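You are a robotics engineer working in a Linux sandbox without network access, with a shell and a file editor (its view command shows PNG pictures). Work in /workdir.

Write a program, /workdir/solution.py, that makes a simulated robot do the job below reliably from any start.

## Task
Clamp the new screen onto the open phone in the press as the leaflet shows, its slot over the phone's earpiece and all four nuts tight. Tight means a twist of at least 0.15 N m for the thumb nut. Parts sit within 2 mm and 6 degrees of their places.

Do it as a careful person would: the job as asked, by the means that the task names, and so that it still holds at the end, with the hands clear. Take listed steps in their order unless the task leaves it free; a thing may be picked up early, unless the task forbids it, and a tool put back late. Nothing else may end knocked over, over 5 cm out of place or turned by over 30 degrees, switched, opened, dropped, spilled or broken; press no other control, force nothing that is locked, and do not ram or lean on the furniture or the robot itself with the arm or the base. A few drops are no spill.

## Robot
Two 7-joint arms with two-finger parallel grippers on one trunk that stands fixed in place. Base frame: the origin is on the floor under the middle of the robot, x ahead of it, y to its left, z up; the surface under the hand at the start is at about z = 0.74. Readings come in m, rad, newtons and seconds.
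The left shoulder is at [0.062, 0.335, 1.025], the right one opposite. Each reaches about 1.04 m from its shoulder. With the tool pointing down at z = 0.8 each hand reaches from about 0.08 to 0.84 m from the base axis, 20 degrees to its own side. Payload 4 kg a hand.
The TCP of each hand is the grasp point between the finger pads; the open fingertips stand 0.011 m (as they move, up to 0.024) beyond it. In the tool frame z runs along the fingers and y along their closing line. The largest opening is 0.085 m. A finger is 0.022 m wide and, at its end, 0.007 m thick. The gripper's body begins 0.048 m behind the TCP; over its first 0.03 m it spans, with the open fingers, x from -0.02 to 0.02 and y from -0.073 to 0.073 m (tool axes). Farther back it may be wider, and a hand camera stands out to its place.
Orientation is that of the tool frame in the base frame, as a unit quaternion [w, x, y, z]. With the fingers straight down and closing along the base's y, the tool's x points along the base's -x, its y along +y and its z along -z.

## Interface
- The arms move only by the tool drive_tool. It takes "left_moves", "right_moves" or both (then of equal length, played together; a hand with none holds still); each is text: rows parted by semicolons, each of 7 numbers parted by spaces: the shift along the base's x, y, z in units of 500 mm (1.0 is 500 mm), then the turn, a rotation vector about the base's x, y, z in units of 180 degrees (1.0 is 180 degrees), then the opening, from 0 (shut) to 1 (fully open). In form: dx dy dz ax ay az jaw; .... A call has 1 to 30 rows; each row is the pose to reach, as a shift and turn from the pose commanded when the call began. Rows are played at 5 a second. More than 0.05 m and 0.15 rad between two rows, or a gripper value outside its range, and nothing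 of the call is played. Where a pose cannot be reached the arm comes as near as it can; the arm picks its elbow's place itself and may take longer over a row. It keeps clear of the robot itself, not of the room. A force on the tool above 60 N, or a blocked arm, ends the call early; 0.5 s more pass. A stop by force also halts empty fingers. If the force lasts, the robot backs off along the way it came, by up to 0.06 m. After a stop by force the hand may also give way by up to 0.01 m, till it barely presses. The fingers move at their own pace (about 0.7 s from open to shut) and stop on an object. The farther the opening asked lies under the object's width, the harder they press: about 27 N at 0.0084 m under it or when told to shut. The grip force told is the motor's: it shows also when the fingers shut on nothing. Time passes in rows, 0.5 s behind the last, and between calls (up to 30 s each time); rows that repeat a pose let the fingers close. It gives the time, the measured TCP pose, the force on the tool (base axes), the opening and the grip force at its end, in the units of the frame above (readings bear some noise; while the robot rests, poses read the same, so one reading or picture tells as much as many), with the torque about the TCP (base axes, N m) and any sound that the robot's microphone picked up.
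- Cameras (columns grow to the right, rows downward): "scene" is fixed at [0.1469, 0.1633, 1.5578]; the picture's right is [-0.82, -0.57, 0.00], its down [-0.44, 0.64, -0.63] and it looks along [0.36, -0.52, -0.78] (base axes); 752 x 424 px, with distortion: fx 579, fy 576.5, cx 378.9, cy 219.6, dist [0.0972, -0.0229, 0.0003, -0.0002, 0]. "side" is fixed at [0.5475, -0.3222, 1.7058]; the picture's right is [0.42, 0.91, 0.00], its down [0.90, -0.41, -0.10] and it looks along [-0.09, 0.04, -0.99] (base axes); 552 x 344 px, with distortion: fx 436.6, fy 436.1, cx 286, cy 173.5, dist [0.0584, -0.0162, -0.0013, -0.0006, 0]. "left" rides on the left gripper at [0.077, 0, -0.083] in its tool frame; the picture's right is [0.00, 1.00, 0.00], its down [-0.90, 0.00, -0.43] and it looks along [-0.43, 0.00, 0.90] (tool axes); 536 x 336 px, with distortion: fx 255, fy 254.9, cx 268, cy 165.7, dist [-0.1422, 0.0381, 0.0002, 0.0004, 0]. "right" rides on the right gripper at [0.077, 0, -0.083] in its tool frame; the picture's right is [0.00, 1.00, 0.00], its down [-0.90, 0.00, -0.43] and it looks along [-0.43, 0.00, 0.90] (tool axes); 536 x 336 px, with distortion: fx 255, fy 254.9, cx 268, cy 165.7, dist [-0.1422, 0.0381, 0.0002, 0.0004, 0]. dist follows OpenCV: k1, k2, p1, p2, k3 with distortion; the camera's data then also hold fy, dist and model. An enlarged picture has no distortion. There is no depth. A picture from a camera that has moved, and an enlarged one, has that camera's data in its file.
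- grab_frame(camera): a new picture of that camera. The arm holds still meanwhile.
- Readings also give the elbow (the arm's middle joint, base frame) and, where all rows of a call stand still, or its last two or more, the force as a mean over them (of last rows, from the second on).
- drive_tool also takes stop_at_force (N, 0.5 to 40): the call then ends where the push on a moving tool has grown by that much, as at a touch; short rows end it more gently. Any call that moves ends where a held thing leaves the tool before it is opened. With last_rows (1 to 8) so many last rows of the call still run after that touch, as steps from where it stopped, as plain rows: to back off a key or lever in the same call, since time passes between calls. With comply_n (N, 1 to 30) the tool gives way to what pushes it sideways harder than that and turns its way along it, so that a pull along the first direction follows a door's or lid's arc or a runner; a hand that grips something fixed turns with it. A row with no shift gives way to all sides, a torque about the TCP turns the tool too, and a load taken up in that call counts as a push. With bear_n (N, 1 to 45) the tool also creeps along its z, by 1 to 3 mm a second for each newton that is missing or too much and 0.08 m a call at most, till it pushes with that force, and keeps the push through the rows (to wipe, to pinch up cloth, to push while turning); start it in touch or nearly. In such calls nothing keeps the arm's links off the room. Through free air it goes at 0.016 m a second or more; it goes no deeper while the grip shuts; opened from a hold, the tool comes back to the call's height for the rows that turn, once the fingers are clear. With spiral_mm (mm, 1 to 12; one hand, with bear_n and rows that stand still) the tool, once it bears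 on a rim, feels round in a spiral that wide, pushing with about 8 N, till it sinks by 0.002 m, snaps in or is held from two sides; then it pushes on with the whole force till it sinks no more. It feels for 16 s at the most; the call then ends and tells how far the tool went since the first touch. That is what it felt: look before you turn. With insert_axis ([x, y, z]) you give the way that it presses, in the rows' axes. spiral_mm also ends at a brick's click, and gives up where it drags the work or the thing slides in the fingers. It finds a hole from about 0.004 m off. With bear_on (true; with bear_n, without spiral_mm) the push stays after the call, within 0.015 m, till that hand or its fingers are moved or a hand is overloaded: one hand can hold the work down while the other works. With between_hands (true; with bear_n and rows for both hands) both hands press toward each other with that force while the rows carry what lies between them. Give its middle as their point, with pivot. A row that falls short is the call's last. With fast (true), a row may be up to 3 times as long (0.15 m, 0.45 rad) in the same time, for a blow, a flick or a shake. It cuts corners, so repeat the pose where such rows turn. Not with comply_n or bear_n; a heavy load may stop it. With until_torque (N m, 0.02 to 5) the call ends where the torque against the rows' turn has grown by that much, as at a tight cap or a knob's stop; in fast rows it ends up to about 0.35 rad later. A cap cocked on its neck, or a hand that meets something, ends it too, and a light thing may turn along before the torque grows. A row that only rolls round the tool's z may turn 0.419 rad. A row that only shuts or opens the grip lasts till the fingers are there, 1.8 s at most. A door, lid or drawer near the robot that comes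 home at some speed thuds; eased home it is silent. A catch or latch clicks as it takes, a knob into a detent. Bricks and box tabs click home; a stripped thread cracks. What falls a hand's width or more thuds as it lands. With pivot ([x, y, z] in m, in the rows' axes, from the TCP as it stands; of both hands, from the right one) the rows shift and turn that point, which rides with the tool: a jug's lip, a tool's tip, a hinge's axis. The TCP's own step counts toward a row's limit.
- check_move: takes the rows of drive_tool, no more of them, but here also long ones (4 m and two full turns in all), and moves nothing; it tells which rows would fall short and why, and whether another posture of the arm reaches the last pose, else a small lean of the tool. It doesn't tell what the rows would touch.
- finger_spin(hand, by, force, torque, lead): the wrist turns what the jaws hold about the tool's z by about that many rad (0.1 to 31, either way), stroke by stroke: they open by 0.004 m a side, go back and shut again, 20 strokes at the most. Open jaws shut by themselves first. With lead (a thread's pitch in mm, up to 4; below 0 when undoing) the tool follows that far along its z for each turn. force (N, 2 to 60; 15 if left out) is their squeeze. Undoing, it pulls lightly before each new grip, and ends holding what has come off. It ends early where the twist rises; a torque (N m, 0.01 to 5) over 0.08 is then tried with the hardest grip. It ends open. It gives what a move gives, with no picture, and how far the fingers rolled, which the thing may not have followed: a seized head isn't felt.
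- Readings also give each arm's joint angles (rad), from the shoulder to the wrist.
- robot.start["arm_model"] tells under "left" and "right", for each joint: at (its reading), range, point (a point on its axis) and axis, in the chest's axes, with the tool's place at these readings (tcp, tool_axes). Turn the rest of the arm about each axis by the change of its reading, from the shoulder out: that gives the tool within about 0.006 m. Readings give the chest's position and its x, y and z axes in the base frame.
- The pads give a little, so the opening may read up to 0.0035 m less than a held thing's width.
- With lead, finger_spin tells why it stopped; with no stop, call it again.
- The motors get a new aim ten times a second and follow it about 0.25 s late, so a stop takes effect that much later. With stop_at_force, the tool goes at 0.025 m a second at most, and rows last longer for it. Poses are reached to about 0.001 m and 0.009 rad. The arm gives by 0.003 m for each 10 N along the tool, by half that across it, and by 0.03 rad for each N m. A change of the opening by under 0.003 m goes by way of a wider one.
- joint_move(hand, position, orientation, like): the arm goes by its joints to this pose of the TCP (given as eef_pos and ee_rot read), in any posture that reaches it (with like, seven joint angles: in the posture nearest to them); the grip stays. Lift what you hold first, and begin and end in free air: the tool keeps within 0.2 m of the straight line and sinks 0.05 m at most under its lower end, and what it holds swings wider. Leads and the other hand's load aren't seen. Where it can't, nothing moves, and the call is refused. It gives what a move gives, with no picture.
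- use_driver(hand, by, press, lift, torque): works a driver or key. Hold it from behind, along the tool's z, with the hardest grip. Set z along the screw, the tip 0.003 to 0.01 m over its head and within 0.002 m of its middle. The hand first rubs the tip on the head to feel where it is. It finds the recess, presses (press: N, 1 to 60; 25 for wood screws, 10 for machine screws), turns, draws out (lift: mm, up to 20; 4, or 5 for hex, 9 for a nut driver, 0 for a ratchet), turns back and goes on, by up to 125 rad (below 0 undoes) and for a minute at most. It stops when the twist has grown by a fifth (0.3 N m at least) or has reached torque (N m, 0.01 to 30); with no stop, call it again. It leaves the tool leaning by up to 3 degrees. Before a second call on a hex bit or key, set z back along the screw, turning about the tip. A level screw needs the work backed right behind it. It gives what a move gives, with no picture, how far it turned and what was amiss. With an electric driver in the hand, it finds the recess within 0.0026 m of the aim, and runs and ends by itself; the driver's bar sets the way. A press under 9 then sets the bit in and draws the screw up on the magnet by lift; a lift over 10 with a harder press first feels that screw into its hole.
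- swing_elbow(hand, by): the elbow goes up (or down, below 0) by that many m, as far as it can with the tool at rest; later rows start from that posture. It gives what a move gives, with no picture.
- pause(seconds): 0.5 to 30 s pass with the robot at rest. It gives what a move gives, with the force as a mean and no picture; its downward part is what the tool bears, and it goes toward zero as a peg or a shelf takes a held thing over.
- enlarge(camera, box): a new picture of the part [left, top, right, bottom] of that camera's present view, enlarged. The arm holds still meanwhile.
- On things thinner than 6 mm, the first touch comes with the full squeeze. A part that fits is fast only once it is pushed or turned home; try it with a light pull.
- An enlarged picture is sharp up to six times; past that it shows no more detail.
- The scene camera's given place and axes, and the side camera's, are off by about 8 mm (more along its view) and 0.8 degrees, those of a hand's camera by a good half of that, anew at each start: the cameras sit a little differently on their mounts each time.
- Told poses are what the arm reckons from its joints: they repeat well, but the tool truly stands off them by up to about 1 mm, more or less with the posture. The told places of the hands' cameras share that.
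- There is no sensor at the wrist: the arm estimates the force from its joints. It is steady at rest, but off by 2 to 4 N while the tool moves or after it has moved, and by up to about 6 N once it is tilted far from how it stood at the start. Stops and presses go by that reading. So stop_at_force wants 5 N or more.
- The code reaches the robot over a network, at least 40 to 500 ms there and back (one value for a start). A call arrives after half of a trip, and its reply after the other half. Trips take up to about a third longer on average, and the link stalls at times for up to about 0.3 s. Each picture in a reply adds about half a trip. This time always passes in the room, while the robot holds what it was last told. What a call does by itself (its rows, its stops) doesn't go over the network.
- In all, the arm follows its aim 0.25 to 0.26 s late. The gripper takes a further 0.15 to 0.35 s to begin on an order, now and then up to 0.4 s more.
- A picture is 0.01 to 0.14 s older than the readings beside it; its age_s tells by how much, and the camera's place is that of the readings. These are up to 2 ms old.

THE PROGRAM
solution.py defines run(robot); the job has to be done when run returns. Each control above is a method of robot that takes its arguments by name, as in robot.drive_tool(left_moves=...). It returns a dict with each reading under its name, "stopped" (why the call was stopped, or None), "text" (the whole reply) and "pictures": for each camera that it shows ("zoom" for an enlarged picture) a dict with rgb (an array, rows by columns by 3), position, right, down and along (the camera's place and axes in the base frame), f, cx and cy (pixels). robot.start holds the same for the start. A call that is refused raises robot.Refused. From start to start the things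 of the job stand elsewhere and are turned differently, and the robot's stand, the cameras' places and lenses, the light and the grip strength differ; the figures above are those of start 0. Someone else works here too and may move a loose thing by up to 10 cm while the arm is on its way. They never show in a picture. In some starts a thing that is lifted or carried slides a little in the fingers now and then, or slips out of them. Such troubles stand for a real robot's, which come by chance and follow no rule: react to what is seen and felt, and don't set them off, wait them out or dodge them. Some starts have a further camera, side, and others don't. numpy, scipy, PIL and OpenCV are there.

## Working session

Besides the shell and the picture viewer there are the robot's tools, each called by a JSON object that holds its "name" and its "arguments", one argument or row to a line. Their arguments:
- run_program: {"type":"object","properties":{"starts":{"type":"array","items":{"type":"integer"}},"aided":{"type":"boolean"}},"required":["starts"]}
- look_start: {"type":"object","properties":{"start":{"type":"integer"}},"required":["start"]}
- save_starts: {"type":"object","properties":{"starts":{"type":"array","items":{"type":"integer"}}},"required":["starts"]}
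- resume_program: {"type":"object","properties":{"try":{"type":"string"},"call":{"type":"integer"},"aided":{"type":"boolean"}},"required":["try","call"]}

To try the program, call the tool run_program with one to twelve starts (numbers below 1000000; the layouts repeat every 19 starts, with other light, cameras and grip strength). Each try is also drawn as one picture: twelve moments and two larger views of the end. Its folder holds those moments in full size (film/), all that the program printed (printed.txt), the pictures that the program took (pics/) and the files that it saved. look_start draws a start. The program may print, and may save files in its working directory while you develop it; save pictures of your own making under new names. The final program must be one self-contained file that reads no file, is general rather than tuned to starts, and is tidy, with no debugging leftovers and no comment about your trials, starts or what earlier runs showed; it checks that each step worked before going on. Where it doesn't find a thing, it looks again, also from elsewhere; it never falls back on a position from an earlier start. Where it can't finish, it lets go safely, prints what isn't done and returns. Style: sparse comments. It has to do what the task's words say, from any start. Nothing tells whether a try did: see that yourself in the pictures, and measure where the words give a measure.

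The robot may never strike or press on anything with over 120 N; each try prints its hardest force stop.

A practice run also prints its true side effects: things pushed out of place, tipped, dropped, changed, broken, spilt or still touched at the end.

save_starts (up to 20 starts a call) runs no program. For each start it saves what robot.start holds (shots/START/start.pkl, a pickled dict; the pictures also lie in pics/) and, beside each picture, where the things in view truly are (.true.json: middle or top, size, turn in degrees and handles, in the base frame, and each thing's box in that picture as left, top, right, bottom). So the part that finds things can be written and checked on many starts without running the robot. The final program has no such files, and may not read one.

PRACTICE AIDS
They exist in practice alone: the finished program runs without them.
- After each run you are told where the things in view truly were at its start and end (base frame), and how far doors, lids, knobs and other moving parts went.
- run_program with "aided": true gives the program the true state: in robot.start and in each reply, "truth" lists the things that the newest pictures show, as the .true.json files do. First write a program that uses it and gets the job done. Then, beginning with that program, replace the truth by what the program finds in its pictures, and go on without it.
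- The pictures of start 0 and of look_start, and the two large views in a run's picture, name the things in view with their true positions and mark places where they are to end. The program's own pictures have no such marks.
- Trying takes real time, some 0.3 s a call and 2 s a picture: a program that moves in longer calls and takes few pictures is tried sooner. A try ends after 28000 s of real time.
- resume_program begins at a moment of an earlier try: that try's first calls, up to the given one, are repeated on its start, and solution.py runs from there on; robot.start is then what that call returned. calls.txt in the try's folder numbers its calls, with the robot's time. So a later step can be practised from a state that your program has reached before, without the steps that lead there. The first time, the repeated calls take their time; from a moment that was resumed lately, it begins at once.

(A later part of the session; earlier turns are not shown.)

```bash
cd /workdir && cat src/f_setup.py src/g_grasp.py
```

```text
def spot_press(view, middle=(0.5, 0.0), span=(0.7, 0.95), cell=3 * MM, heights=(0,)):
    """The press in a view, facing away from the robot, with its score."""
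    charts = (Map(view, flat(0, 0, TABLE + PLATE_HEIGHT + PRESS.face + height), np.subtract(middle, span),
                  np.add(middle, span), cell) for height in heights)
    score, T = max((match(chart, PRESS)[0] for chart in charts), key=lambda found: found[0])
    return score, T @ flat(0, 0, 0, np.pi * (T[:2, 0] @ T[:2, 3] < 0))


def find_press(robot, arms):
    """Looks in the start's pictures first, then from other places with each hand."""
    by_side = {arm.side: arm for arm in arms}
    views = [View(picture, by_side[name].tool, by_side[name].opening) if name in by_side else View(picture)
             for name, picture in robot.start["pictures"].items()]
    score, T = max((spot_press(view) for view in views), key=lambda found: found[0])
    for (x, y), arm in itertools.product(((0.4, 0.25), (0.55, 0.3), (0.4, 0.08), (0.3, 0.3)), arms):
        if score > 0.5:
            break
        arm.go(pose((x, y * np.sign(arm.shoulder[1]), 1.1)) @ pose(turn=rotvec(arm.aim)), 0.04)
        views = [arm.look(), View(robot.grab_frame(camera="scene")["pictures"]["scene"])]
        score, T = max((spot_press(view) for view in views), key=lambda found: found[0])
    if score <= 0.5:
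        raise Trouble("the press is nowhere to be seen")
    return T


def park(idle, working, bench):
    """Draws the idle hand back to its own shoulder if it is near the other arm's way."""
    zone = [bench.at(x, y, 0)[:2, 3] for x in (-0.2, 0.1) for y in (-0.17, 0.05, 0.27)]
    way = np.vstack([np.linspace(working.shoulder[:2], point, 12) for point in zone])
    place = np.array([0.27, 1.02 * idle.shoulder[1], max(1.08, idle.tool[2, 3])])
    room, room_there = (np.linalg.norm(way - point[:2], axis=1).min() for point in (idle.tool[:3, 3], place))
    if room > min(0.4, room_there) or bench.clearance([place])[0] < 0.14 and room > 0.2:
        return
    yaw = yaw_of(idle.tool) + idle.heading(place) - idle.heading(idle.tool[:3, 3])
    if not any(idle.travel(flat(*place, yaw + turn) @ DOWN) for turn in (0, 1, -1)) and room < 0.2:
        raise Trouble("the idle arm can't get out of the way")


def calibrate(arm, bench):
    """Finds the press and the camera's true seat together, from views all around and a touch."""
    heading = arm.heading(bench.frame[:3, 3])
    side = np.sign((yaw_of(arm.tool) - heading + np.pi) % (2 * np.pi) - np.pi) or 1.0
    views, seen = [], []
    for height, turn, aside in ((0.17, 0.7, 0), (0.09, 1.6, 0.05), (0.09, 2.9, -0.06), (0.09, 3.4, 0.06),
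                                (0.09, 4.7, -0.05)):
        x, y, z = bench.frame[:3, 3]
        T = flat(x, y, z + height, heading + side * turn) @ DOWN @ pose((0, aside, 0))
        if not arm.travel(arm.within_reach(T, T[:3, 3])):
            continue
        view = arm.look(PRESS.corners(bench.frame, 0.005 if seen else 0.04))
        score, T = spot_press(view, (x, y), (0.17, 0.17), 1.5 * MM, (0,) if seen else (0, -0.011, 0.011))
        T, agree = fit(PRESS, [view], T, (5, 5, 8, 1.5, 1.5, 4), (4, 3, 2, 1))
        log("press view", score, agree, T)
        if score > 0.4 and agree > 0.3:
            views.append(view)
            seen.append(inv(view.T) @ T)
            bench.frame, agree, arm.mount = fit(PRESS, views, flat(*T[:2, 3], z, yaw_of(T)), (15, 15, 0.1, 0.05, 0.05, 4),
                                                (1.5, 1.5, 1), seen)
    if len(views) < 3:
        raise Trouble("the press is not seen well enough")
    if not arm.travel(bench.at(0, 0, 0.06, np.pi) @ DOWN):
        raise Trouble("the arm has no way to the press")
    arm.set_jaw(0.02)
    arm.go(bench.at(0, 0, 0.012 + fingertip(0.02), np.pi) @ DOWN)
    if not arm.feel_down(0.024):
        raise Trouble("the press's plate is not where it was seen")
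    bench.frame[2, 3] = arm.tips
    arm.go(bench.at(0, 0, 0.075, np.pi) @ DOWN)
    bench.frame, agree, arm.mount = fit(PRESS, views, bench.frame, (15, 15, 0.1, 0.05, 0.05, 4), (1.5, 1.5, 1, 0.7, 0.6),
                                        seen)
    log("press", agree, bench.frame, "mount", arm.mount)
    if agree < 0.4:
        raise Trouble("the press is not seen well enough")


def gaze(arm, point, distance, yaw):
    """Brings the hand camera to look at a point from that far, turned as near to yaw as there is room."""
    for turn in (0, 0.6, -0.6, 1.3, -1.3, 2.0, -2.0):
        T = flat(0, 0, 0, yaw + turn) @ DOWN
        T[:3, 3] = point - apply(T @ arm.camera, (0, -0.12 * distance, distance))
        T = arm.within_reach(T, point)
        joints = arm.posture(T)
        if joints is not None and arm.margins(joints, MAX_OPENING)[0] > 0.01 and arm.travel(T):
            return arm.jaw == MAX_OPENING or arm.set_jaw(MAX_OPENING)
    return False


HOVER, CARRY = 0.065, 0.045
LEANS = sorted(itertools.product((0, 3, -3, 6, -6, 10, -10, 15, -15, 20, -20, 25, -25, 30, -30, 35, -35),
                                 (0, 2, -2, 5, -5, 10, -10)), key=lambda lean: abs(lean[0]) + 3 * abs(lean[1]))


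def grip_pose(kind, yaw, pitch, roll, height, shift):
    """The tool in the part's frame, with the fingertips' lowest corner that high over its underside."""
    pitch, roll = np.radians((pitch, roll))
    G = pose(turn=(0, pitch, 0)) @ pose(turn=(roll, 0, 0)) @ DOWN
    tips = apply(G, hand_hull(kind.width)[:4])
    corner = np.sign(pitch) * max(0, 0.011 - (kind.size[2] - height) / (3 * abs(np.tan(pitch)) + 1e-9)) * np.cos(pitch)
    G[:3, 3] = shift - tips[:, 0].mean() - corner, -tips[:, 1].mean(), height - tips[:, 2].min()
    return flat(0, 0, 0, yaw) @ G


def finger_room(points, tool, width, margin):
    """How far each finger can stand off a part of that width before it meets one of the points."""
    x, y, z = apply(inv(tool), points).T
    height = fingertip(width) - z
    near = (height > 0) & (np.abs(x) < np.interp(height, (0.022, 0.028), (0.011, 0.019)) + margin)
    thickness = np.interp(height, (0.003, 0.01, 0.022, 0.03, 0.06), (0.0075, 0.0125, 0.014, 0.028, 0.031))
    room = np.abs(y) - thickness - width / 2
    return np.array([room[near & (side * y > width / 2 - 0.003)].min(initial=0.02) for side in (-1, 1)])


def strain(arm, T):
    """What it costs to hold the tool at T: a stretched or folded arm, a wrist far from its middle."""
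    roll = (yaw_of(T) - arm.heading(T[:3, 3])) % (2 * np.pi) - np.pi
    stretch = arm.stretch(T)
    if not LEAST_REACH < stretch < FULL_REACH:
        return np.inf
    return 200 * max(0, stretch - REACH + 0.008, LEAST_REACH + 0.015 - stretch) + 0.15 * roll ** 2


def turns(kind, place):
    """The poses that count as the same place."""
    return [place @ flat(0, 0, 0, yaw) for yaw in np.arange(0, 6.28, kind.period or np.pi / 6)]


def feasible(arm, T, opening):
    """Whether the hand has room at T, with its body above the studs' height."""
    joints = arm.posture(T)
    body = apply(T, hand_hull(opening)[8:])[:, 2].min() - arm.bench.frame[2, 3]
    return joints is not None and body > STUD_TOP + 0.002 and arm.margins(joints, opening)[0] > -0.002


def best_turn(arm, kind, hold, place):
    """The place, turned so that the hand can best bring a part there that it holds at hold; or None."""
    options = sorted(turns(kind, place), key=lambda P: strain(arm, raised(P @ inv(hold), 0.03)))
    return next((P for P in options if feasible(arm, P @ inv(hold), kind.width + 0.006)
                 and arm.posture(raised(P @ inv(hold), CARRY - arm.bench.height(P))) is not None), None)


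def plan_grasp(arm, kind, T, obstacles, place):
    """The cheapest grasp of a part at T that also serves at its place: (cost, tool in its frame, opening) or None."""
    obstacles = obstacles[np.linalg.norm(obstacles[:, :2] - T[:2, 3], axis=1) < 0.1]
    options = []
    for yaw in np.arange(0, 6.28, np.pi if kind.period else np.pi / 12):
        leans = []
        for pitch, roll in LEANS:
            if (kind.width + 0.015) * abs(np.sin(np.radians(roll))) < 0.65 * (kind.size[2] - kind.grips[0]):
                G = grip_pose(kind, yaw, pitch, roll, kind.grips[0], 0)
                cramped = 0.006 - arm.bench.clearance(apply(T @ G, hand_hull(kind.width + 0.008))).min()
                cost = (0.1 * abs(pitch) + 0.3 * abs(roll) + 200 * max(0, cramped)
                        + max(strain(arm, raised(T @ G, up)) for up in (0, HOVER))
                        + min(strain(arm, raised(P @ G, 0.03)) for P in turns(kind, place)[::1 + 2 * (not kind.period)])
                        + 0.2 * np.linalg.norm(rotvec(T @ G @ inv(arm.aim))))
                leans.append((cost, pitch, roll))
            if len(leans) > 4 and min(leans)[0] < 0.1 * abs(pitch) + 0.3 * abs(roll):
                break
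        for (cost, pitch, roll), height, shift in itertools.product(sorted(leans)[:3], kind.grips, kind.shifts):
            G = grip_pose(kind, yaw, pitch, roll, height, shift)
            room, wide = (finger_room(obstacles, T @ G, kind.width, margin) for margin in (0.8 * MM, 3 * MM))
            if room.min() > 1.2 * MM and cost < np.inf:
                gaps = np.minimum(room / 2, 4 * MM)
                gaps = np.minimum(gaps, gaps.min() + 3 * MM)
                cost += (500 * np.maximum(0, 7 * MM - room).sum() + 150 * np.clip(7 * MM - wide, 0, 7 * MM).sum()
                         + 500 * (height - kind.grips[0]) + 2 * abs(shift) / kind.shifts.max())
                options.append((cost, G @ pose((0, (gaps[1] - gaps[0]) / 2, 0)), kind.width + gaps.sum()))
    for cost, G, opening in sorted(options, key=lambda option: option[0])[:60]:
        if (feasible(arm, T @ G, opening) and arm.posture(raised(T @ G, HOVER)) is not None
                and best_turn(arm, kind, inv(G), place) is not None):
            return cost, G, opening
    return None


def plan_push(arm, kind, T, obstacles, place):
    """A push with shut fingers after which a part can be gripped: (cost, tool at its start, shift) or None."""
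    options = []
    for length in (0.025, 0.05, 0.012):
        for side, slant, flip in itertools.product(range(4), (0, 0.55, -0.55), (0, np.pi)):
            half = kind.size[side % 2] / 2
            edge = T @ flat(0, 0, 0, side * np.pi / 2) @ pose((-half, 0, 0))
            along, aside = length * np.cos(slant), length * np.sin(slant)
            shift = edge[:3, :3] @ (along + 0.004, aside, 0)
            tips = edge @ flat(-0.015, 0, max(0.001, kind.size[2] - 0.005), flip)
            start = arm.within_reach(raised(tips @ DOWN, fingertip(0) + HOVER), tips[:3, 3] + HOVER * UP)
            start = raised(start, tips[2, 3] - apply(start, hand_hull(0)[:4])[:, 2].min())
            way = [pose(shift * t) @ start for t in (0, 0.5, 1)]
            # The pushed side follows the fingers while the far side trails.
            turn = -np.arctan2(aside, 2 * half) * (half > 0.02)
            after = edge @ flat(along, aside, 0, turn) @ inv(edge) @ T
            x, y, _ = apply(inv(after), obstacles).T
            overlap = -box(x, y, *np.outer(kind.size[:2] / 2, (-1, 1)).ravel(), kind.size[1] / 2.1).min()
            if (overlap < 2 * MM and arm.bench.clearance(kind.corners(after)).min() > 0.003
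                    and min(finger_room(obstacles, P, 0, 2 * MM).min() for P in way) > MM
                    and all(feasible(arm, P, MM) for P in way + [raised(start, HOVER)])):
                grasp = plan_grasp(arm, kind, after, obstacles, place)
                options += [(grasp[0] + strain(arm, start), start, shift)] if grasp else []
        if options:
            return min(options, key=lambda option: option[0])
    return None


def plan_tip(arm, kind, T, obstacles):
    """Tool poses that swing a fallen nut a quarter turn toward upright, and its pose after that; or None."""
    disc, hull = DISC[kind], hand_hull(kind.width + 0.008)
    hull = np.vstack([hull, (hull + hull[:4].mean(0)) / 2])
    ways = [(np.pi, -1), (0, 1)] if kind is ON_EDGE else itertools.product(np.arange(12) * np.pi / 6, (-1, 1))
    options = []
    for yaw, sense in ways:
        middle, pitches = T @ flat(0, 0, disc, yaw), np.radians(4 + sense * np.linspace(-45, 45, 16))
        slope = abs(pitches[0])
        # The pads take the disc near their lowest corner, which just clears the mat.
        offset = np.sign(pitches[0]) * (0.011 - (disc - 0.0005 - 0.002 * np.cos(slope)) / np.sin(slope))
        grip = DOWN @ pose((offset, 0, 0.002 - fingertip(kind.width)))
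        poses = [raised(middle @ pose(turn=(0, pitch, 0)) @ grip, (i > 0) * (0.02 - disc)) for i, pitch in enumerate(pitches)]
        points = np.vstack([apply(P, hull) for P in poses[::5]])
        x, y, z = apply(inv(arm.bench.frame), points).T
        low = z < STUD_TOP + 0.012
        room = np.linalg.norm(points[low, None, :2] - obstacles[::4, :2], axis=2).min()
        if room > 0.015 and -0.07 < y[low].min() and y[low].max() < arm.bench.left + 0.02:
            after = middle @ flat(0, 0, -disc, np.pi * (sense < 0))
            options.append((max(strain(arm, P) for P in poses[::5]), poses, after))
    for cost, poses, after in sorted(options, key=lambda option: option[0]):
        postures = (arm.posture(P, (0.3, 0.6)) for P in [raised(poses[0], HOVER)] + poses[::5])
        if cost < np.inf and all(q is not None and arm.margins(q, kind.width + 0.008)[0] > 0.01 for q in postures):
            return poses, after
    return None
```

```bash
cd /workdir && cat src/h_job.py
```

```text
PHONE_LEVEL, SCREEN_LEVEL, RIM_LEVEL, BAR_LEVEL, NUT_LEVEL = np.array([4, 11, 12.6, 13.1, 31]) * MM
GAZES = [(0.0, -0.04), (0.0, 0.16), (-0.12, 0.16), (-0.12, -0.04),
         (-0.06, -0.12), (-0.17, 0.06), (-0.06, 0.28), (0.04, 0.06), (-0.06, 0.06)]
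SPOTS = [(x, y) for x in (-0.16, -0.12, -0.07, -0.02, 0.03) for y in (0, 0.05, 0.11, 0.15, 0.19, 0.22)
         if x < -0.1 or y > 0.1]
SQUEEZE, PITCH, TWIST = 8.5 * MM, 1 * MM, 0.22


class Part:
    def __init__(self, kind, T, view=None, askew=False):
        self.kind, self.T, self.view, self.askew = kind, T, view, askew

    def distance(self, T):
        return np.linalg.norm((self.T - T)[:2, 3])

    def coincides(self, other, view):
        """Whether both lie at one place, or on one line of sight."""
        a, b = (apply(part.T, (0, 0, self.kind.face)) - view.T[:3, 3] for part in (self, other))
        return min(self.distance(other.T), np.linalg.norm(a * b[2] / a[2] - b)) < 0.8 * self.kind.width


def squared(kind, hold):
    """A part's pose in the tool frame once the pads have centred it and turned it flush."""
    across = np.array([0, np.sign(hold[1, 1]) if kind.period else 1, 0])
    up = unit(hold[:3, 2] * (1, 0, 1))
    T = pose(hold[:3, 3] * (1, 0, 1))
    T[:3, :3] = np.c_[np.cross(across, up), across, up]
    return T


def mismatch(kind, T, goal):
    """How far a corner of a part at T lies sideways from where it would at the goal."""
    return np.abs(kind.corners(inv(goal) @ T) - kind.corners(np.eye(4)))[:, :2].max()


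class Job:
    def __init__(self, arm, bench):
        self.arm, self.bench = arm, bench
        self.loose, self.fitted, self.missed = [], [], []
        self.held = self.hold = None

    def wanted(self, kind):
        return kind.count - sum(part.kind is kind for part in self.fitted)

    def known(self, kind):
        return [part for part in self.loose if part.kind.name == kind.name]

    def misses(self, part):
        """How often a part of this kind was fetched from there in vain."""
        return sum(other.kind.name == part.kind.name and part.distance(other.T) < 0.012 for other in self.missed)

    def lacks(self, kind):
        return sum(self.misses(part) < 3 for part in self.known(kind)) < self.wanted(kind)

    def notice(self, view, middle=(-0.08, 0.08), span=(0.22, 0.33), strays=()):
        """Updates the loose parts from a view, keeping what it doesn't show. Strays may lie at any height."""
        for kind in filter(self.wanted, PARTS):
            guesses = [(part.kind, part.T, True) for part in self.known(kind)]
            layers = [(kind, level) for level in ((-0.012, 0.0, 0.013, 0.025) if kind in strays else (kind.rest,))]
            for form, level in layers + [(ON_EDGE, ON_EDGE.rest)] * (kind is NUT and kind in strays):
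                chart = Map(view, raised(self.bench.frame, level + form.face), np.subtract(middle, span),
                            np.add(middle, span), 1.5 * MM)
                guesses += [(form, T, False) for score, T in match(chart, form, kind.count + 2) if score > 0.35]
            rated = [(*recognise(view, form, T, self.bench.frame[2, 3], expected), form) for form, T, expected in guesses]
            seen = [Part(form, T, view) for sure, T, form in sorted(rated, key=lambda found: -found[0])
                    if sure > 0.42 and self.bench.clearance(T[:3, 3]) > -0.01]
            fitted, kept = [part for part in self.fitted if part.kind is kind], []
            for part in seen + self.known(kind):
                if not any(part.coincides(other, view) for other in fitted + kept):
                    kept.append(part)
            if len(kept) > self.wanted(kind):
                kept = [part for part in kept if part in seen or not view.sees(view.project(kind.corners(part.T))).all()]
            self.loose = [part for part in self.loose if part.kind.name != kind.name] + kept
            log("  notice", kind.name, len(kept), sorted([round(float(r[0]), 2) for r in rated if r[0]])[::-1][:6], *[("EDGE" if p.kind is ON_EDGE else "HUB" if p.kind is HUB_UP else "") + show(inv(self.bench.frame) @ p.T) for p in kept if p.view is view])

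    def search(self, kinds, near=None):
        """Looks from one place after another until all parts of these kinds are known."""
        points = [self.bench.at(x, y, 0)[:3, 3] for x, y in GAZES]
        self.rise(0.07)
        for turn, point in itertools.product((0, 0.7), ([] if near is None else [near]) + points):
            missing = list(filter(self.lacks, kinds))
            if not missing:
                break
            if gaze(self.arm, point, 0.29 - 0.1 * turn, yaw_of(self.bench.frame) + np.pi + turn):
                self.notice(self.arm.look(), strays=missing if turn or near is not None else ())

    def obstacles(self, but=None):
        tops = [apply(part.T, part.kind.tops) for part in self.loose + self.fitted if part is not but]
        return np.vstack([apply(self.bench.frame, PRESS.tops)] + tops)

    @property
    def ceiling(self):
        """The height over the plate at which things are carried."""
        return self.obstacles()[:, 2].max() - self.bench.frame[2, 3] + CARRY - STUD_TOP

    def rise(self, height=0.0):
        """Lifts the fingertips and their load to that height over the plate, and to the ceiling at least."""
        lack = self.bench.frame[2, 3] + max(height, self.ceiling) - self.arm.lowest
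        return lack < 0.001 or self.arm.go(raised(self.arm.aim, lack), 0.01)

    def hover(self, T):
        """Brings the hand over T at the ceiling's height."""
        hull = np.vstack([hand_hull(self.arm.opening), self.arm.load])
        over = raised(T, self.bench.frame[2, 3] + self.ceiling - apply(T, hull)[:, 2].min())
        self.rise()
        return self.arm.travel(self.arm.within_reach(over, over[:3, 3], FULL_REACH - 0.0005))

    def plan(self, part, place):
        return plan_grasp(self.arm, part.kind, part.T, self.obstacles(part), part.T if part.kind is ON_EDGE else place)

    def look_again(self, part):
        """The part as the hand's camera sees it now, or None if it is gone from there."""
        view = self.arm.look()
        self.notice(view, apply(inv(self.bench.frame), part.T[:3, 3])[:2], (0.17, 0.17))
        seen = [other for other in self.known(part.kind) if other.view is view]
        return min(seen, key=lambda other: other.distance(part.T), default=None)

    def forget(self, part):
        self.loose = [other for other in self.loose if other is not part]

    def approach(self, part, place):
        """Hovers over a part until it is seen to lie under the hand. Gives the part and its grasp, or None."""
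        arm = self.arm
        grasp = self.plan(part, place)
        for _ in range(4):
            self.rise()
            there = grasp and arm.set_jaw(grasp[2]) and arm.travel(raised(part.T @ grasp[1], HOVER))
            if not there:
                there = gaze(arm, part.T[:3, 3], 0.18, yaw_of(self.bench.frame) + np.pi)
            found = self.look_again(part) if there else None
            self.forget(part)
            if found is None:
                return None
            part, grasp = found, self.plan(found, place)
            log(" grasp", grasp and grasp[0], grasp and grasp[1], grasp and grasp[2])
            if grasp is None or grasp[0] > 3 and self.misses(part) == 2:
                self.make_room(part, place)
                return None
            change = inv(arm.aim) @ raised(part.T @ grasp[1], HOVER)
            if np.linalg.norm(change[:3, 3]) < 0.025 and np.linalg.norm(rotvec(change)) < 0.3:
                return part, grasp
        return None

    def make_room(self, part, place):
        """Pushes a part that can't be gripped where it lies."""
        arm = self.arm
        push = plan_push(arm, part.kind, part.T, self.obstacles(part), place)
        log(" push", push and push[0], push and inv(self.bench.frame) @ push[1], push and push[2])
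        if push is None:
            return
        _, start, shift = push
        arm.set_jaw(0.001)
        if arm.travel(raised(start, HOVER)) and arm.go(raised(start, 0.012), 0.005, stop_at_force=8):
            arm.settle(arm.aim)
            if not arm.feel_down(0.012, 7):
                arm.go(pose(shift) @ start, 0.002, stop_at_force=12)
                arm.go(pose(-0.003 * unit(shift)) @ arm.aim)
        self.forget(part)

    def inspect(self, part, grasp):
        """Lowers the open fingers to just above a part and looks. Gives the part as seen from there, or None."""
        arm, kind, (_, G, opening) = self.arm, part.kind, grasp
        target = part.T @ G
        above = kind.size[2] + 0.005 - apply(G, hand_hull(kind.width)[:4])[:, 2].min()
        arm.jaw = opening
        if not (arm.go(raised(target, HOVER)) and arm.go(raised(target, above), 0.005, stop_at_force=10)):
            return None
        view = arm.look(kind.corners(part.T, 0.008))
        self.forget(part)
        if kind in DISC:
            agree, kind, T = identify_nut(view, apply(part.T, DISC[kind] * UP))
        else:
            T, agree = refit(kind, view, part.T, (3, 3, 2, 1, 1, 3))
        log(" low look", agree, T is not None and inv(self.bench.frame) @ T, "EDGE" if kind is ON_EDGE else "HUB" if kind is HUB_UP else "")
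        keep(view, kind or NUT, T if kind else part.T)
        if agree < 0.5:
            return None
        seen = Part(kind, levelled(kind, T), view, kind in DISC and tilt_of(T) > 0.12)
        if not kind.period:
            seen.T = flat(*seen.T[:3, 3], yaw_of(part.T))
        return seen

    def pick(self, part, grasp):
        """Takes the part under the fingers and lifts it. True if it is then seen in the hand."""
        arm, kind, (_, G, opening) = self.arm, part.kind, grasp
        above = kind.size[2] + 0.003 - apply(G, hand_hull(kind.width)[:4])[:, 2].min()
        arm.settle(raised(part.T @ G, above), 0.02)
        if arm.feel_down(above, 7):
            log(" touched", arm.tips - part.T[2, 3])
            if arm.tips > part.T[2, 3] + max(0.75 * kind.size[2] - 0.001, 0.001):
                return False
            arm.go(raised(arm.aim, fingertip(kind.width) - fingertip(opening) + 0.0003))
        arm.set_jaw(kind.width - SQUEEZE, 2)
        log(" closed", arm.opening, arm.read("grasp_force"), inv(arm.tool) @ part.T)
        self.held, self.hold = part, squared(kind, inv(arm.tool) @ part.T)
        if abs(arm.opening - kind.width + 0.001) > 0.0035 or not (self.see_hold(search=False) or kind in DISC):
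            self.let_go(opening)
            return False
        arm.load = kind.corners(self.hold)
        start, height = arm.aim, max(0.012, self.bench.frame[2, 3] + self.ceiling - arm.lowest)
        arm.drive([raised(start, up) for up in np.r_[np.arange(0.002, 0.011, 0.002), np.linspace(0.01, height, 8)[1:]]])
        return self.see_hold()

    def tip(self, nut):
        """Swings a fallen nut a quarter turn toward upright. False if there is no room for that where it lies."""
        arm = self.arm
        plan = plan_tip(arm, nut.kind, nut.T, self.obstacles())
        log(" tip", plan and inv(self.bench.frame) @ plan[0][0], plan and inv(self.bench.frame) @ plan[0][-1])
        if plan is None:
            return False
        poses, after = plan
        self.rise(0.055)
        arm.set_jaw(NUT.width + 0.008)
        if arm.travel(raised(poses[0], HOVER)) and arm.go(raised(poses[0], 0.006), 0.005, stop_at_force=10):
            arm.settle(arm.aim)
            if arm.feel_down(0.006, 7):
                arm.go(raised(arm.aim, 0.001))
            arm.set_jaw(NUT.width - SQUEEZE, 2)
            log(" tip grip", arm.opening, arm.read("grasp_force"), inv(poses[0]) @ arm.tool)
            if arm.drive([raised(arm.aim, 0.004), raised(arm.aim, 0.008)] + poses[1:]):
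                arm.feel_down(0.021 - DISC[NUT], 6)
                arm.go(raised(arm.aim, 0.0003))
                nut = Part(ON_EDGE if nut.kind is HUB_UP else NUT, after)
            log(" tip end", arm.reply["stopped"], arm.opening, inv(poses[-1]) @ arm.tool, arm.read("joint angles"))
            arm.set_jaw(NUT.width + 0.008, 2)
        self.loose.append(nut)
        return True

    def let_go(self, opening=None):
        self.arm.set_jaw(opening or self.held.kind.width + 0.007, 2)
        self.held, self.arm.load = None, np.zeros((0, 3))

    def see_hold(self, view=None, search=True):
        """Finds the held part in the hand anew. False if it is gone or isn't seen."""
        arm, kind = self.arm, self.held.kind
        if not arm.grips:
            log(" lost")
            return False
        view = view or arm.look(kind.corners(arm.tool @ self.hold, 0.012))
        slides = itertools.product((0, 0.13, -0.13, 0.28, -0.28), (0, 6), (0, 6, -6, 13, -13)) if search else [(0, 0, 0)]
        best = 0.0, None
        for tip, drop, slide in slides:
            guess = view.tool @ self.hold @ pose((slide * MM, 0, -drop * MM), (0, tip, 0))
            best = max(best, refit(kind, view, guess, (4, 1, 1.5, 0.5, 2, 1.5))[::-1], key=lambda found: found[0])
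            if best[0] > 0.7:
                break
        log(" hold", best[0], best[0] and inv(view.tool) @ best[1], best[0] and inv(view.tool @ self.hold) @ best[1])
        keep(view, kind, best[1] if best[0] else view.tool @ self.hold)
        if best[0] > 0.45:
            self.hold = inv(view.tool) @ best[1]
            arm.load = kind.corners(self.hold)
        return best[0] > 0.45

    def free_spot(self):
        """A place on the mat for the nut in the hand, with room to turn it over if it needs that; or None."""
        arm, kind, obstacles = self.arm, self.held.kind, self.obstacles()
        spots = [self.bench.at(x, y, kind.rest) for x, y in SPOTS]
        spots = [T for T in spots if np.linalg.norm(obstacles[:, :2] - T[:2, 3], axis=1).min() > 0.032]
        for spot in sorted(spots, key=lambda T: abs(arm.stretch(T @ DOWN) - 0.5)):
            for T in sorted(turns(NUT, spot), key=lambda T: strain(arm, T @ inv(self.hold)))[:12 if kind is ON_EDGE else 2]:
                if feasible(arm, T @ inv(self.hold), arm.opening) and (kind is NUT or plan_tip(arm, kind, T, obstacles)):
                    return T
        return None

    def put_back(self):
        """Sets down what the hand holds: a nut on a free spot, anything else where it was taken from."""
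        arm, part = self.arm, self.held
        if arm.grips:
            spot = self.free_spot() if part.kind in DISC else None
            log(" spot", spot is not None and inv(self.bench.frame) @ spot)
            part = Part(part.kind, part.T if spot is None else spot)
            level = part.T @ inv(self.hold)
            self.hover(level if feasible(arm, level, arm.opening) else pose(level[:3, 3], rotvec(arm.aim)))
        if arm.grips:
            arm.feel_down(arm.lowest - TABLE + 0.004, 7, 0.003)
            self.loose.append(part)
        self.let_go()

    def put(self, place, entry, floor):
        """Brings the held part to its place and lets go once it is down there.

        It may meet something from the height entry on, and the fingertips come to rest at the height floor.
        """
        arm, bench, kind = self.arm, self.bench, self.held.kind
        place = best_turn(arm, kind, self.hold, place)
        if place is None or not self.hover(place @ inv(self.hold)) or not arm.grips:
            return False
        view = arm.look(np.vstack([PRESS.corners(bench.frame), kind.corners(arm.tool @ self.hold)]))
        press, agree = fit(PRESS, [view], bench.frame, (1, 1, 0.05, 0.02, 0.02, 0.3), (1.5, 1, 0.6))
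        log(" local press", agree, inv(bench.frame) @ press)
        if agree > 0.2 and kind is not SCREEN:
            place = press @ inv(bench.frame) @ place
        posts = apply(bench.frame, PRESS.tops[PRESS.tops[:, 2] > 0.001])
        over, fresh, tries = entry + 0.003 - bench.height(place), True, 0
        while tries < 5 and self.see_hold(view):
            target, view = place @ inv(self.hold), None
            cramped = kind is not NUT and finger_room(posts, target, kind.width, 0).min() < 0.003
            if cramped or tilt_of(inv(arm.aim) @ target) > 0.35:
                return False
            tries += 0.5
            if fresh or mismatch(kind, arm.tool @ self.hold, place) > (0.6 + 0.2 * tries) * MM:
                arm.go(raised(target, max(over, arm.aim[2, 3] - target[2, 3])))
                arm.go(raised(target, over), 0.005, stop_at_force=10)
                arm.settle(raised(target, over), kind.size[0] / 2)
                fresh = False
                continue
            arm.feel_down(arm.aim[2, 3] - target[2, 3] + 0.003, 7)
            gap = min((arm.tool @ self.hold - place)[2, 3], arm.tips - bench.frame[2, 3] - floor)
            log(" down", arm.reply["stopped"] is not None, (arm.tool @ self.hold - place)[2, 3], arm.tips - bench.frame[2, 3], inv(place) @ arm.tool @ self.hold, arm.read("contact_force"))
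            if gap < 1.6 * MM and arm.grips:
                if kind is SCREEN:
                    # The phone's rim deflects the fingertips while the screen still hangs above it.
                    arm.settle(raised(target, (arm.aim - target)[2, 3] + 0.0008), kind.size[0] / 2)
                    log(" recentred", inv(place) @ arm.tool @ self.hold)
                else:
                    arm.go(raised(arm.aim, 0.0002))
                self.let_go()
                return True
            arm.go(raised(arm.aim, target[2, 3] + over - arm.aim[2, 3]), 0.005)
            fresh = True
        return False

    def confirm(self, kind, place):
        """The part, if it is seen at its place; the screen may still ride on the phone's rim."""
        arm, slack = self.arm, (4 if kind is SCREEN else 1.5) * MM
        for turn in (None, 0.0, 1.2):
            self.rise(0.055)
            if turn is None and np.linalg.norm((arm.tool - place)[:2, 3]) > 0.03:
                continue
            if turn is not None and not gaze(arm, place[:3, 3], 0.17, yaw_of(self.bench.frame) + np.pi + turn):
                continue
            view = arm.look(kind.corners(place, 0.01))
            T, agree = refit(kind, view, place, (2, 2, 1.5, 0.5, 1, 2))
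            off = inv(place) @ T
            log(" seated", agree, off)
            keep(view, kind, T)
            if agree > 0.4 and np.abs(off[:2, 3]).max() < slack and abs(off[2, 3]) < max(slack, 2 * MM) and tilt_of(off) < 0.04:
                return Part(kind, T, view)
        return None

    def fetch(self, part, place):
        """One go at a part. True if it is then in the hand, fit to be put in its place."""
        part, grasp = self.approach(part, place) or (None, None)
        seen = part and self.inspect(part, grasp)
        if not seen or seen.kind in (HUB_UP, ON_EDGE) and self.tip(seen):
            return False
        if part.distance(seen.T) > 0.004 or (seen.kind is ON_EDGE) != (part.kind is ON_EDGE):
            self.loose.append(seen)
            return False
        return self.pick(seen, grasp) and seen.kind in PARTS and not seen.askew

    def install(self, kind, place, entry, floor=0.0):
        """Fetches a part of this kind and puts it in its place, as often as it takes."""
        last = None
        for _ in range(14):
            log("install", kind.name, self.arm.reply["t"])
            if last is not None or not self.known(kind):
                self.search([kind], last)
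            if not self.known(kind):
                raise Trouble("the %s is nowhere to be seen" % kind.name)
            part = min(self.known(kind), key=lambda p: (self.misses(p) // 3, self.bench.height(p.T) < kind.rest + 0.008,
                                                        p.kind is kind, (self.plan(p, place) or [np.inf])[0]))
            placed = self.fetch(part, place) and self.put(place, entry, floor)
            let_go = placed or self.held is not None and not self.arm.grips
            last = self.arm.tool[:3, 3] * (1, 1, 0) + TABLE * UP if let_go else part.T[:3, 3]
            if not let_go:
                self.missed.append(part)
            if self.held is not None:
                self.put_back()
            part = let_go and self.confirm(kind, place)
            if part:
                self.fitted.append(part)
                return part
            self.rise(0.055)
        raise Trouble("the %s could not be put in its place" % kind.name)

    def stand_over(self, x, y, height, yaw, opening):
        """Hovers over a point of the press, leaning only if it must. Gives the pose with the fingertips there."""
        T = self.bench.at(x, y, height + fingertip(opening), yaw) @ DOWN
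        T = pose(T[:3, 3], rotvec(self.arm.within_reach(raised(T, 0.005), T[:3, 3], FULL_REACH - 0.001)))
        self.rise()
        self.arm.set_jaw(opening)
        if not (self.hover(T) or self.rise(0.09) and self.hover(T)):
            raise Trouble("the arm has no way to the press")
        return T

    def probe(self, x, y, expected, opening=0.012):
        """The height over the plate of what the fingertips feel at a point."""
        arm = self.arm
        T = self.stand_over(x, y, expected, np.pi, opening)
        if not arm.go(raised(T, 0.003), 0.005, stop_at_force=6) or arm.feel_down(0.01, 6, 0.8 * MM):
            return arm.tips - self.bench.frame[2, 3]
        return -np.inf

    def seat(self, screen, place):
        """Slides the screen with the fingertips until it is felt to lie down inside the phone's rim."""
        arm, top = self.arm, SCREEN_LEVEL + SCREEN.size[2]
        for radius in np.array([0, 1.5, 2.5, 1.5, 3, 0]) * MM:
            height = self.probe(0, 0, top + 0.001, 0.022)
            log(" screen top", height)
            if abs(height - top) < 0.55 * MM:
                return
            if screen is None or not 0 < height - top < 0.004:
                break
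            pressed, error = raised(arm.aim, -0.0025), (place - screen.T)[:3, 3] * (1, 1, 0)
            centred = pose(pressed[:3, 3] + error) @ flat(0, 0, 0, yaw_of(inv(screen.T) @ place)) @ pose(turn=rotvec(pressed))
            circles = [flat(radius * np.cos(a), radius * np.sin(a), 0) @ centred for a in np.linspace(0, 4 * np.pi, 20)]
            log(" drag", error, radius)
            arm.go(pressed, MM)
            arm.go(pose(unit(error) * MM) @ centred, MM, hold=2)
            if radius:
                arm.drive(circles + [centred] * 2)
            screen = self.confirm(SCREEN, place)
        raise Trouble("the screen won't lie down in the phone")

    def spin(self, stud, top, angle, **options):
        """Screws a nut down by an angle; its top is at that height. Gives how far it went if the twist stopped it."""
        arm = self.arm
        yaw = arm.heading(self.bench.at(*stud, 0)[:3, 3]) - yaw_of(self.bench.frame) + np.pi + 1.1
        T = self.stand_over(*stud, top, yaw, NUT.width + 0.008)
        for _ in range(3):
            arm.settle(raised(T, 0.003))
            if not arm.feel_down(0.013, 8, 0.002) or arm.tips - self.bench.frame[2, 3] < top - 0.006:
                break
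            arm.go(raised(arm.aim, 0.008))
        else:
            raise Trouble("the fingers won't go round a nut")
        arm.reply = arm.robot.finger_spin(hand=arm.side, by=float(angle), lead=PITCH / MM, **options)
        arm.aim, arm.jaw = arm.tool, arm.opening
        log(" spin", angle, options, arm.reply["stopped"], arm.reply["fingers rolled"], arm.tips - self.bench.frame[2, 3])
        return arm.reply["fingers rolled"] if "twist" in (arm.reply["stopped"] or "") else np.inf

    def run_down(self, stud, bar_top):
        """Screws a nut down till it almost meets the bar, which so stays level. Gives its top's height."""
        top = NUT_LEVEL + NUT.size[2]
        for turn in range(8):
            top = self.probe(*stud, top)
            log(" nut top", top, self.arm.reply["t"])
            gap = top - NUT.size[2] - bar_top
            if gap < 0.7 * MM or turn > 1 and top > NUT_LEVEL + NUT.size[2] - 0.5 * MM:
                break
            advance = min(2.4 * PITCH, gap - 0.3 * MM)
            self.spin(stud, top, advance / PITCH * 2 * np.pi)
            top -= advance / 2
        return top

    def fasten(self, stud, bar_top):
        """Sets a nut on a stud and runs it down, anew if it doesn't take the thread. Gives its top's height."""
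        for _ in range(3):
            nut = self.install(NUT, self.bench.at(*stud, NUT_LEVEL), STUD_TOP)
            top = self.run_down(stud, bar_top) if not QUICK else bar_top + NUT.size[2]
            if abs(top - NUT.size[2] - bar_top) < MM:
                nut.T = self.bench.at(*stud, top - NUT.size[2]) if not QUICK else nut.T
                return top
            if bar_top + NUT.size[2] < top < NUT_LEVEL + NUT.size[2] - MM:
                break
            self.fitted.remove(nut)
            self.loose.append(nut)
        raise Trouble("a nut won't run down its stud")

    def tighten(self, tops):
        """Goes round the nuts until a whole round finds them all tight already."""
        stopped = False
        for _ in range(8):
            rolls = [self.spin(stud, top, 2.5, torque=TWIST) for stud, top in tops.items()]
            if stopped and max(rolls) < 0.6:
                return
            stopped = max(rolls) < np.inf
        raise Trouble("the nuts won't tighten")

    def do(self, steps):
        """Works through the leaflet, striking each step off the list once it is checked."""
        bench = self.bench
        self.search(PARTS)
        self.install(PAD, bench.at(0, 0, 0), GUIDE_TOP)
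        steps.pop(0)
        phone = self.install(PHONE, bench.at(0, 0, PHONE_LEVEL), GUIDE_TOP)
        steps.pop(0)
        place = flat(*phone.T[:2, 3], bench.frame[2, 3] + SCREEN_LEVEL, yaw_of(phone.T))
        self.seat(self.install(SCREEN, place, RIM_LEVEL + 0.0025, RIM_LEVEL), place)
        steps.pop(0)
        bar_tops = {}
        for x in (STUD_X, -STUD_X):
            self.install(BAR, bench.at(x, 0, BAR_LEVEL, np.pi / 2), STUD_TOP, BAR_LEVEL)
            bar_tops[x] = self.probe(x, 0, BAR_LEVEL + BAR.size[2])
            log("bar top", bar_tops[x])
            if abs(bar_tops[x] - BAR_LEVEL - BAR.size[2]) > 1.5 * MM:
                raise Trouble("a bar doesn't lie on the screen")
        steps.pop(0)
        x, y = max(itertools.product((STUD_X, -STUD_X), (STUD_Y, -STUD_Y)),
                   key=lambda stud: self.arm.stretch(bench.at(*stud, 0) @ DOWN))
        tops = {stud: self.fasten(stud, bar_tops[stud[0]]) for stud in ((x, y), (-x, -y), (x, -y), (-x, y))}
        steps.pop(0)
        self.tighten(tops) if not QUICK else None
        steps.pop(0)

    def leave(self):
        """Sets down whatever the hand holds and takes it clear."""
        if self.held is not None:
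            self.put_back()
        self.rise(0.08)
        gaze(self.arm, self.bench.at(-0.06, 0, 0)[:3, 3], 0.3, yaw_of(self.bench.frame) + np.pi)


def run(robot):
    steps = ["pad into the press", "phone onto the pad", "screen into the phone", "bars onto the studs",
             "nuts onto the studs", "nuts tightened"]
    job = None
    try:
        arms = [Arm(robot, side) for side in ("left", "right")]
        bench = Bench(find_press(robot, arms))
        arm, idle = sorted(arms, key=lambda a: np.linalg.norm(a.shoulder - bench.at(0, 0.02, 0)[:3, 3]))
        park(idle, arm, bench)
        arm.bench = bench
        job = Job(arm, bench)
        calibrate(arm, bench)
        job.do(steps)
    except (Trouble, robot.Refused) as trouble:
        log(_tb.format_exc())
        print("Stopped: %s." % trouble)
    try:
        if job is not None:
            job.leave()
    except robot.Refused as refusal:
        print("The hand could not be taken clear: %s." % refusal)
    print("Not done: %s." % ", ".join(steps) if steps else "The screen is clamped.")
```

```bash
cd /workdir && cat w/t13.py w/resume.py w/dev.py w/final.py w/x2.py w/x3.py w/quick.py w/full.py w/lib.py; ls; ls tries 2>/dev/null | tail -30; nproc
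```

```text
exec(open('/workdir/w/lib.py').read())
for s in range(19):
    arm,b=setup(s); job=Job(arm,b); out=[]
    job.loose=[Part(k,T) for k,T in truth_parts(s) if k is NUT][1:]
    for kind in (HUB_UP,ON_EDGE):
        t=time.time(); job.held=Part(kind,b.frame); job.hold=inv(grip_pose(kind,0,0,0,kind.grips[0],0)); spot=job.free_spot()
        if spot is None: out.append('None %.1f'%(time.time()-t)); continue
        poses,after=plan_tip(arm,kind,spot,job.obstacles())
        lo=[(apply(P,hand_hull(0.0244))[:,2]-spot[2,3])*1000 for P in (poses[0],poses[-1])]
        out.append('%s tips %.1f %.1f body %.0f %.0f next %s %.1fs'%(show(inv(b.frame)@spot).split('|')[0],lo[0][:4].min(),lo[1][:4].min(),lo[0][8:].min(),lo[1][8:].min(),kind is ON_EDGE or plan_tip(arm,ON_EDGE,after,job.obstacles()) is not None,time.time()-t))
    print(s,*out)

def resume_job(robot, run, side='right'):
    import re
    s=int(run.split('start')[1]); st=_pickle.load(open('/workdir/shots/%d/start.pkl'%(s if s<38 else s%19),'rb'))
    now=dict(robot.start); robot=_Spy(robot); robot.start={**st,**{k:v for k,v in now.items() if k!='pictures'}}
    arm=Arm(robot,side); first=_Spy(robot.r); first.start=st; arm.camera=Arm(first,side).camera
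    line=[l for l in open('/workdir/runs/%s/log.txt'%run) if ' mount ' in l][0]; Ts=[]
    for m in re.finditer(r'\(([-\d. ]+)\|([-\d. ]+)\)',line):
        T=np.eye(4); T[:3,3]=np.array(m[1].split(),float)/1000; T[:3,:3]=Rotation.from_euler('xyz',np.array(m[2].split(),float),degrees=True).as_matrix(); Ts.append(T)
    arm.bench=Bench(flat(*Ts[0][:3,3],yaw_of(Ts[0]))); arm.mount=Ts[1]
    return Job(arm,arm.bench)


import pickle as _pickle, traceback as _tb, time as _time
def show(T): return '(%.1f %.1f %.1f | %.1f %.1f %.1f)'%(*(T[:3,3]*1000),*np.degrees(Rotation.from_matrix(T[:3,:3]).as_euler('xyz')))
_n=[0]
def log(*a):
    with open('log.txt','a') as f: print('[%d]'%_n[0],*[show(x) if isinstance(x,np.ndarray) and x.shape==(4,4) else round(float(x),4) if isinstance(x,(float,np.floating)) or isinstance(x,np.ndarray) and x.ndim==0 else x for x in a],file=f)
def keep(view,kind,T):
    with open('kept.pkl','ab') as f: _pickle.dump((_n[0],kind.name,T,{k:v for k,v in view.__dict__.items() if k!='smooth'}),f)
class _Spy:
    def __init__(s,r): s.r=r; s.start=r.start; s.Refused=r.Refused
    def __getattr__(s,name):
        def call(**k):
            _n[0]+=1; out=getattr(s.r,name)(**k)
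            with open('replies.txt','a') as f: print(_n[0],name,{a:b for a,b in k.items() if 'moves' not in a},'|',out.get('stopped'),'|',out['text'][:600].replace('\n',' / ') if name=='finger_spin' else '',file=f)
            return out
        return call
_run=run
def run(robot):
    try: _run(_Spy(robot))
    except Exception as e: log(_tb.format_exc()); print('FAILED',repr(e),'at call',_n[0])
    log('cpu',_time.process_time())
import re,glob,ast
s=''.join(open(f).read() for f in sorted(glob.glob('/workdir/src/[a-z]_*.py')))
s=re.sub(r'(?m)^ *(log|keep)\(.*\n','',s)
s=re.sub(r' if not QUICK else .*','',s)
ast.parse(s); assert 'QUICK' not in s and '_tb' not in s
open('/workdir/solution.py','w').write(s); L=s.split('\n'); print(len(L),'lines; long:',[i+1 for i,l in enumerate(L) if len(l)>120])
def truth(arm,name):
    r=arm.robot.grab_frame(camera='right'); T=r.get('truth'); T=T['things'] if isinstance(T,dict) else T
    return [(np.round(apply(inv(arm.bench.frame),t['centre'])*1000,1).tolist(),t['yaw']) for t in T if t['name'] in name]
def drag(job,kind,T,shift,force):
    arm=job.arm; op=0.4*kind.width
    P=min((T@flat(0,0,kind.size[2]+fingertip(op),y)@DOWN for y in (0,np.pi)),key=lambda P:strain(arm,P))
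    job.rise(0.05); arm.set_jaw(op); arm.travel(raised(P,0.045)); arm.go(raised(P,0.004),0.005,stop_at_force=10)
    arm.feel_down(0.01,6); log('touch',arm.tips-T[2,3],arm.read('contact_force'),inv(P)@arm.tool)
    arm.go(pose(shift)@arm.aim,0.002,hold=2,bear_n=force); log('dragged',arm.reply['stopped'],inv(P)@arm.tool,arm.read('contact_force'))
    job.rise(0.06)
def run(robot):
    job=resume_job(robot,'018_start7'); arm=job.arm; b=job.bench
    log(truth(arm,('new screen','open phone')))
    place=b.at(0,0,SCREEN_LEVEL)
    for k in range(2):
        view=arm.look(SCREEN.corners(place,0.01)); T,agree=fit(SCREEN,[view],place,(2,2,1.5,.5,1,2)); log('screen',agree,inv(b.frame)@T)
        drag(job,SCREEN,levelled(T),(0,0.003,0),7)
        log(truth(arm,('new screen','open phone')))
    view=arm.look(SCREEN.corners(place,0.01)); T,agree=fit(SCREEN,[view],place,(2,2,1.5,.5,1,2)); log('screen',agree,inv(b.frame)@T)
def run(robot):
    job=resume_job(robot,'018_start11'); arm=job.arm; b=job.bench
    log(truth(arm,('pressure bar','thumb nut')))
    T=b.at(0.0326,0.0805,-0.012,np.radians(175))
    drag(job,BAR,T,(0,0.02,0),7)
    log(truth(arm,('pressure bar','thumb nut')))
    T=b.at(0.0867,0.1495,-0.012,0)
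    drag(job,NUT,T,(-0.03,0.0,0),7)
    log(truth(arm,('pressure bar','thumb nut')))
def drag(job,kind,T,shift,depth):
    arm=job.arm; op=0.4*kind.width
    P=min((T@flat(0,0,kind.size[2]+fingertip(op),y)@DOWN for y in (0,np.pi)),key=lambda P:strain(arm,P))
    job.rise(0.05); arm.set_jaw(op); arm.travel(raised(P,0.045)); arm.go(raised(P,0.004),0.005,stop_at_force=10)
    arm.feel_down(0.01,6); log('touch',arm.tips-T[2,3],arm.read('contact_force'),inv(P)@arm.tool)
    arm.go(raised(arm.aim,-depth),0.001,hold=2); log('pressed',inv(P)@arm.tool,arm.read('contact_force'))
    for k in range(3):
        arm.go(pose(np.array(shift)/3)@arm.aim,0.002,hold=2); log('dragged',arm.reply['stopped'],inv(P)@arm.tool,arm.read('contact_force'))
    job.rise(0.06)
def run(robot):
    job=resume_job(robot,'018_start11'); arm=job.arm; b=job.bench
    T=b.at(0.0326,0.0805,-0.012,np.radians(175))
    drag(job,BAR,T,(0,0.02,0),0.003)
    log(truth(arm,('pressure bar',)))
    view=arm.look(); job.notice(view); T=min(job.known(BAR),key=lambda p:p.T[2,3]).T
    drag(job,BAR,T,(-0.02,0.0,0),0.003)
    log(truth(arm,('pressure bar',)))
QUICK=True
QUICK=False
import sys,pickle,glob,json,time,os; sys.path.insert(0,'/workdir/w')
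exec(''.join(open(f).read() for f in sorted(glob.glob('/workdir/src/[a-z]_*.py'))))
from truth import *
from mont import mont
np.set_printoptions(precision=2,suppress=True,linewidth=200)
def toolof(r,h):
    q=r[h+'_ee_rot']; return pose(r[h+'_eef_pos'],Rotation.from_quat([*q[1:],q[0]]).as_rotvec())
def overlay(view,kind,T,k=2,im=None):
    if im is None: im=cv2.resize(view.rgb[:,:,::-1],None,fx=k,fy=k,interpolation=cv2.INTER_CUBIC)
    p,uv,n,ok=find_edges(view,kind,T,0.6*MM); p=p[:,0]; q=view.project(apply(T,p)); r=np.abs(((q-uv)*n).sum(1))/max(1,0.25*MM*view.scale(T[:3,3]))
    for u,o in zip(q,ok&(r<1)): cv2.circle(im,tuple(np.round(((u+.5)*k-.5)*16).astype(int)),14,(0,255,0) if o else (255,0,255),-1,cv2.LINE_AA,4)
    return im
def show(T): return '(%.1f %.1f %.1f | %.1f %.1f %.1f)'%(*(T[:3,3]*1000),*np.degrees(Rotation.from_matrix(T[:3,:3]).as_euler('xyz')))
def mkview(d):
    v=View.__new__(View); v.__dict__.update(d); v.level=colours(v.rgb[::2,::2])[1]; return v
def truth_parts(s):
    K={'press pad':PAD,'open phone':PHONE,'new screen':SCREEN,'pressure bar':BAR,'thumb nut':NUT}
    out=[]
    for t in things(s):
        if t['name'] in K:
            k=K[t['name']]; c=t['centre']
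            out.append((k,flat(c[0],c[1],c[2]-k.size[2]/2,np.radians(t.get('turn',t.get('yaw',0))+(0 if k in(BAR,NUT) else 90)))))
    return out
def log(*a): print(*[show(x) if isinstance(x,np.ndarray) and x.shape==(4,4) else round(float(x),4) if isinstance(x,(float,np.floating)) else x for x in a])
class R: pass
def setup(s):
    r=R(); r.start=pickle.load(open(f'/workdir/shots/{s}/start.pkl','rb'))
    p,yaw=press(s); bench=Bench(flat(*p,yaw))
    arm, idle = sorted([Arm(r,h) for h in ('left','right')], key=lambda a: np.linalg.norm(a.shoulder - bench.at(0, 0.02, 0)[:3, 3])); arm.bench=bench
    return arm,bench
def kept(run):
    out=[]
    with open(f'/workdir/runs/{run}/kept.pkl','rb') as f:
        while True:
            try: n,k,T,d=pickle.load(f)
            except EOFError: break
            out.append((n,{x.name:x for x in PARTS+(PRESS,)}[k],T,mkview(d)))
    return out
def logs(run):
    import re
    out={}
    for l in open(f'/workdir/runs/{run}/log.txt'):
        m=re.match(r'\[(\d+)\] +(low look|hold|seated|press|closed) (.*)',l)
        if m: out[int(m[1])]=(m[2],m[3])
    return out
def parseT(txt):
    import re
    out=[]
    for m in re.finditer(r'\(([-\d. ]+)\|([-\d. ]+)\)',txt):
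        T=np.eye(4); T[:3,3]=np.array(m[1].split(),float)/1000; T[:3,:3]=Rotation.from_euler('xyz',np.array(m[2].split(),float),degrees=True).as_matrix(); out.append(T)
    return out
def benchof(run): return [parseT(v[1])[0] for n,v in logs(run).items() if v[0]=='press' and 'mount' in v[1]][0]
build.sh
pics
runs
shots
solution.py
src
start0
w
2
```

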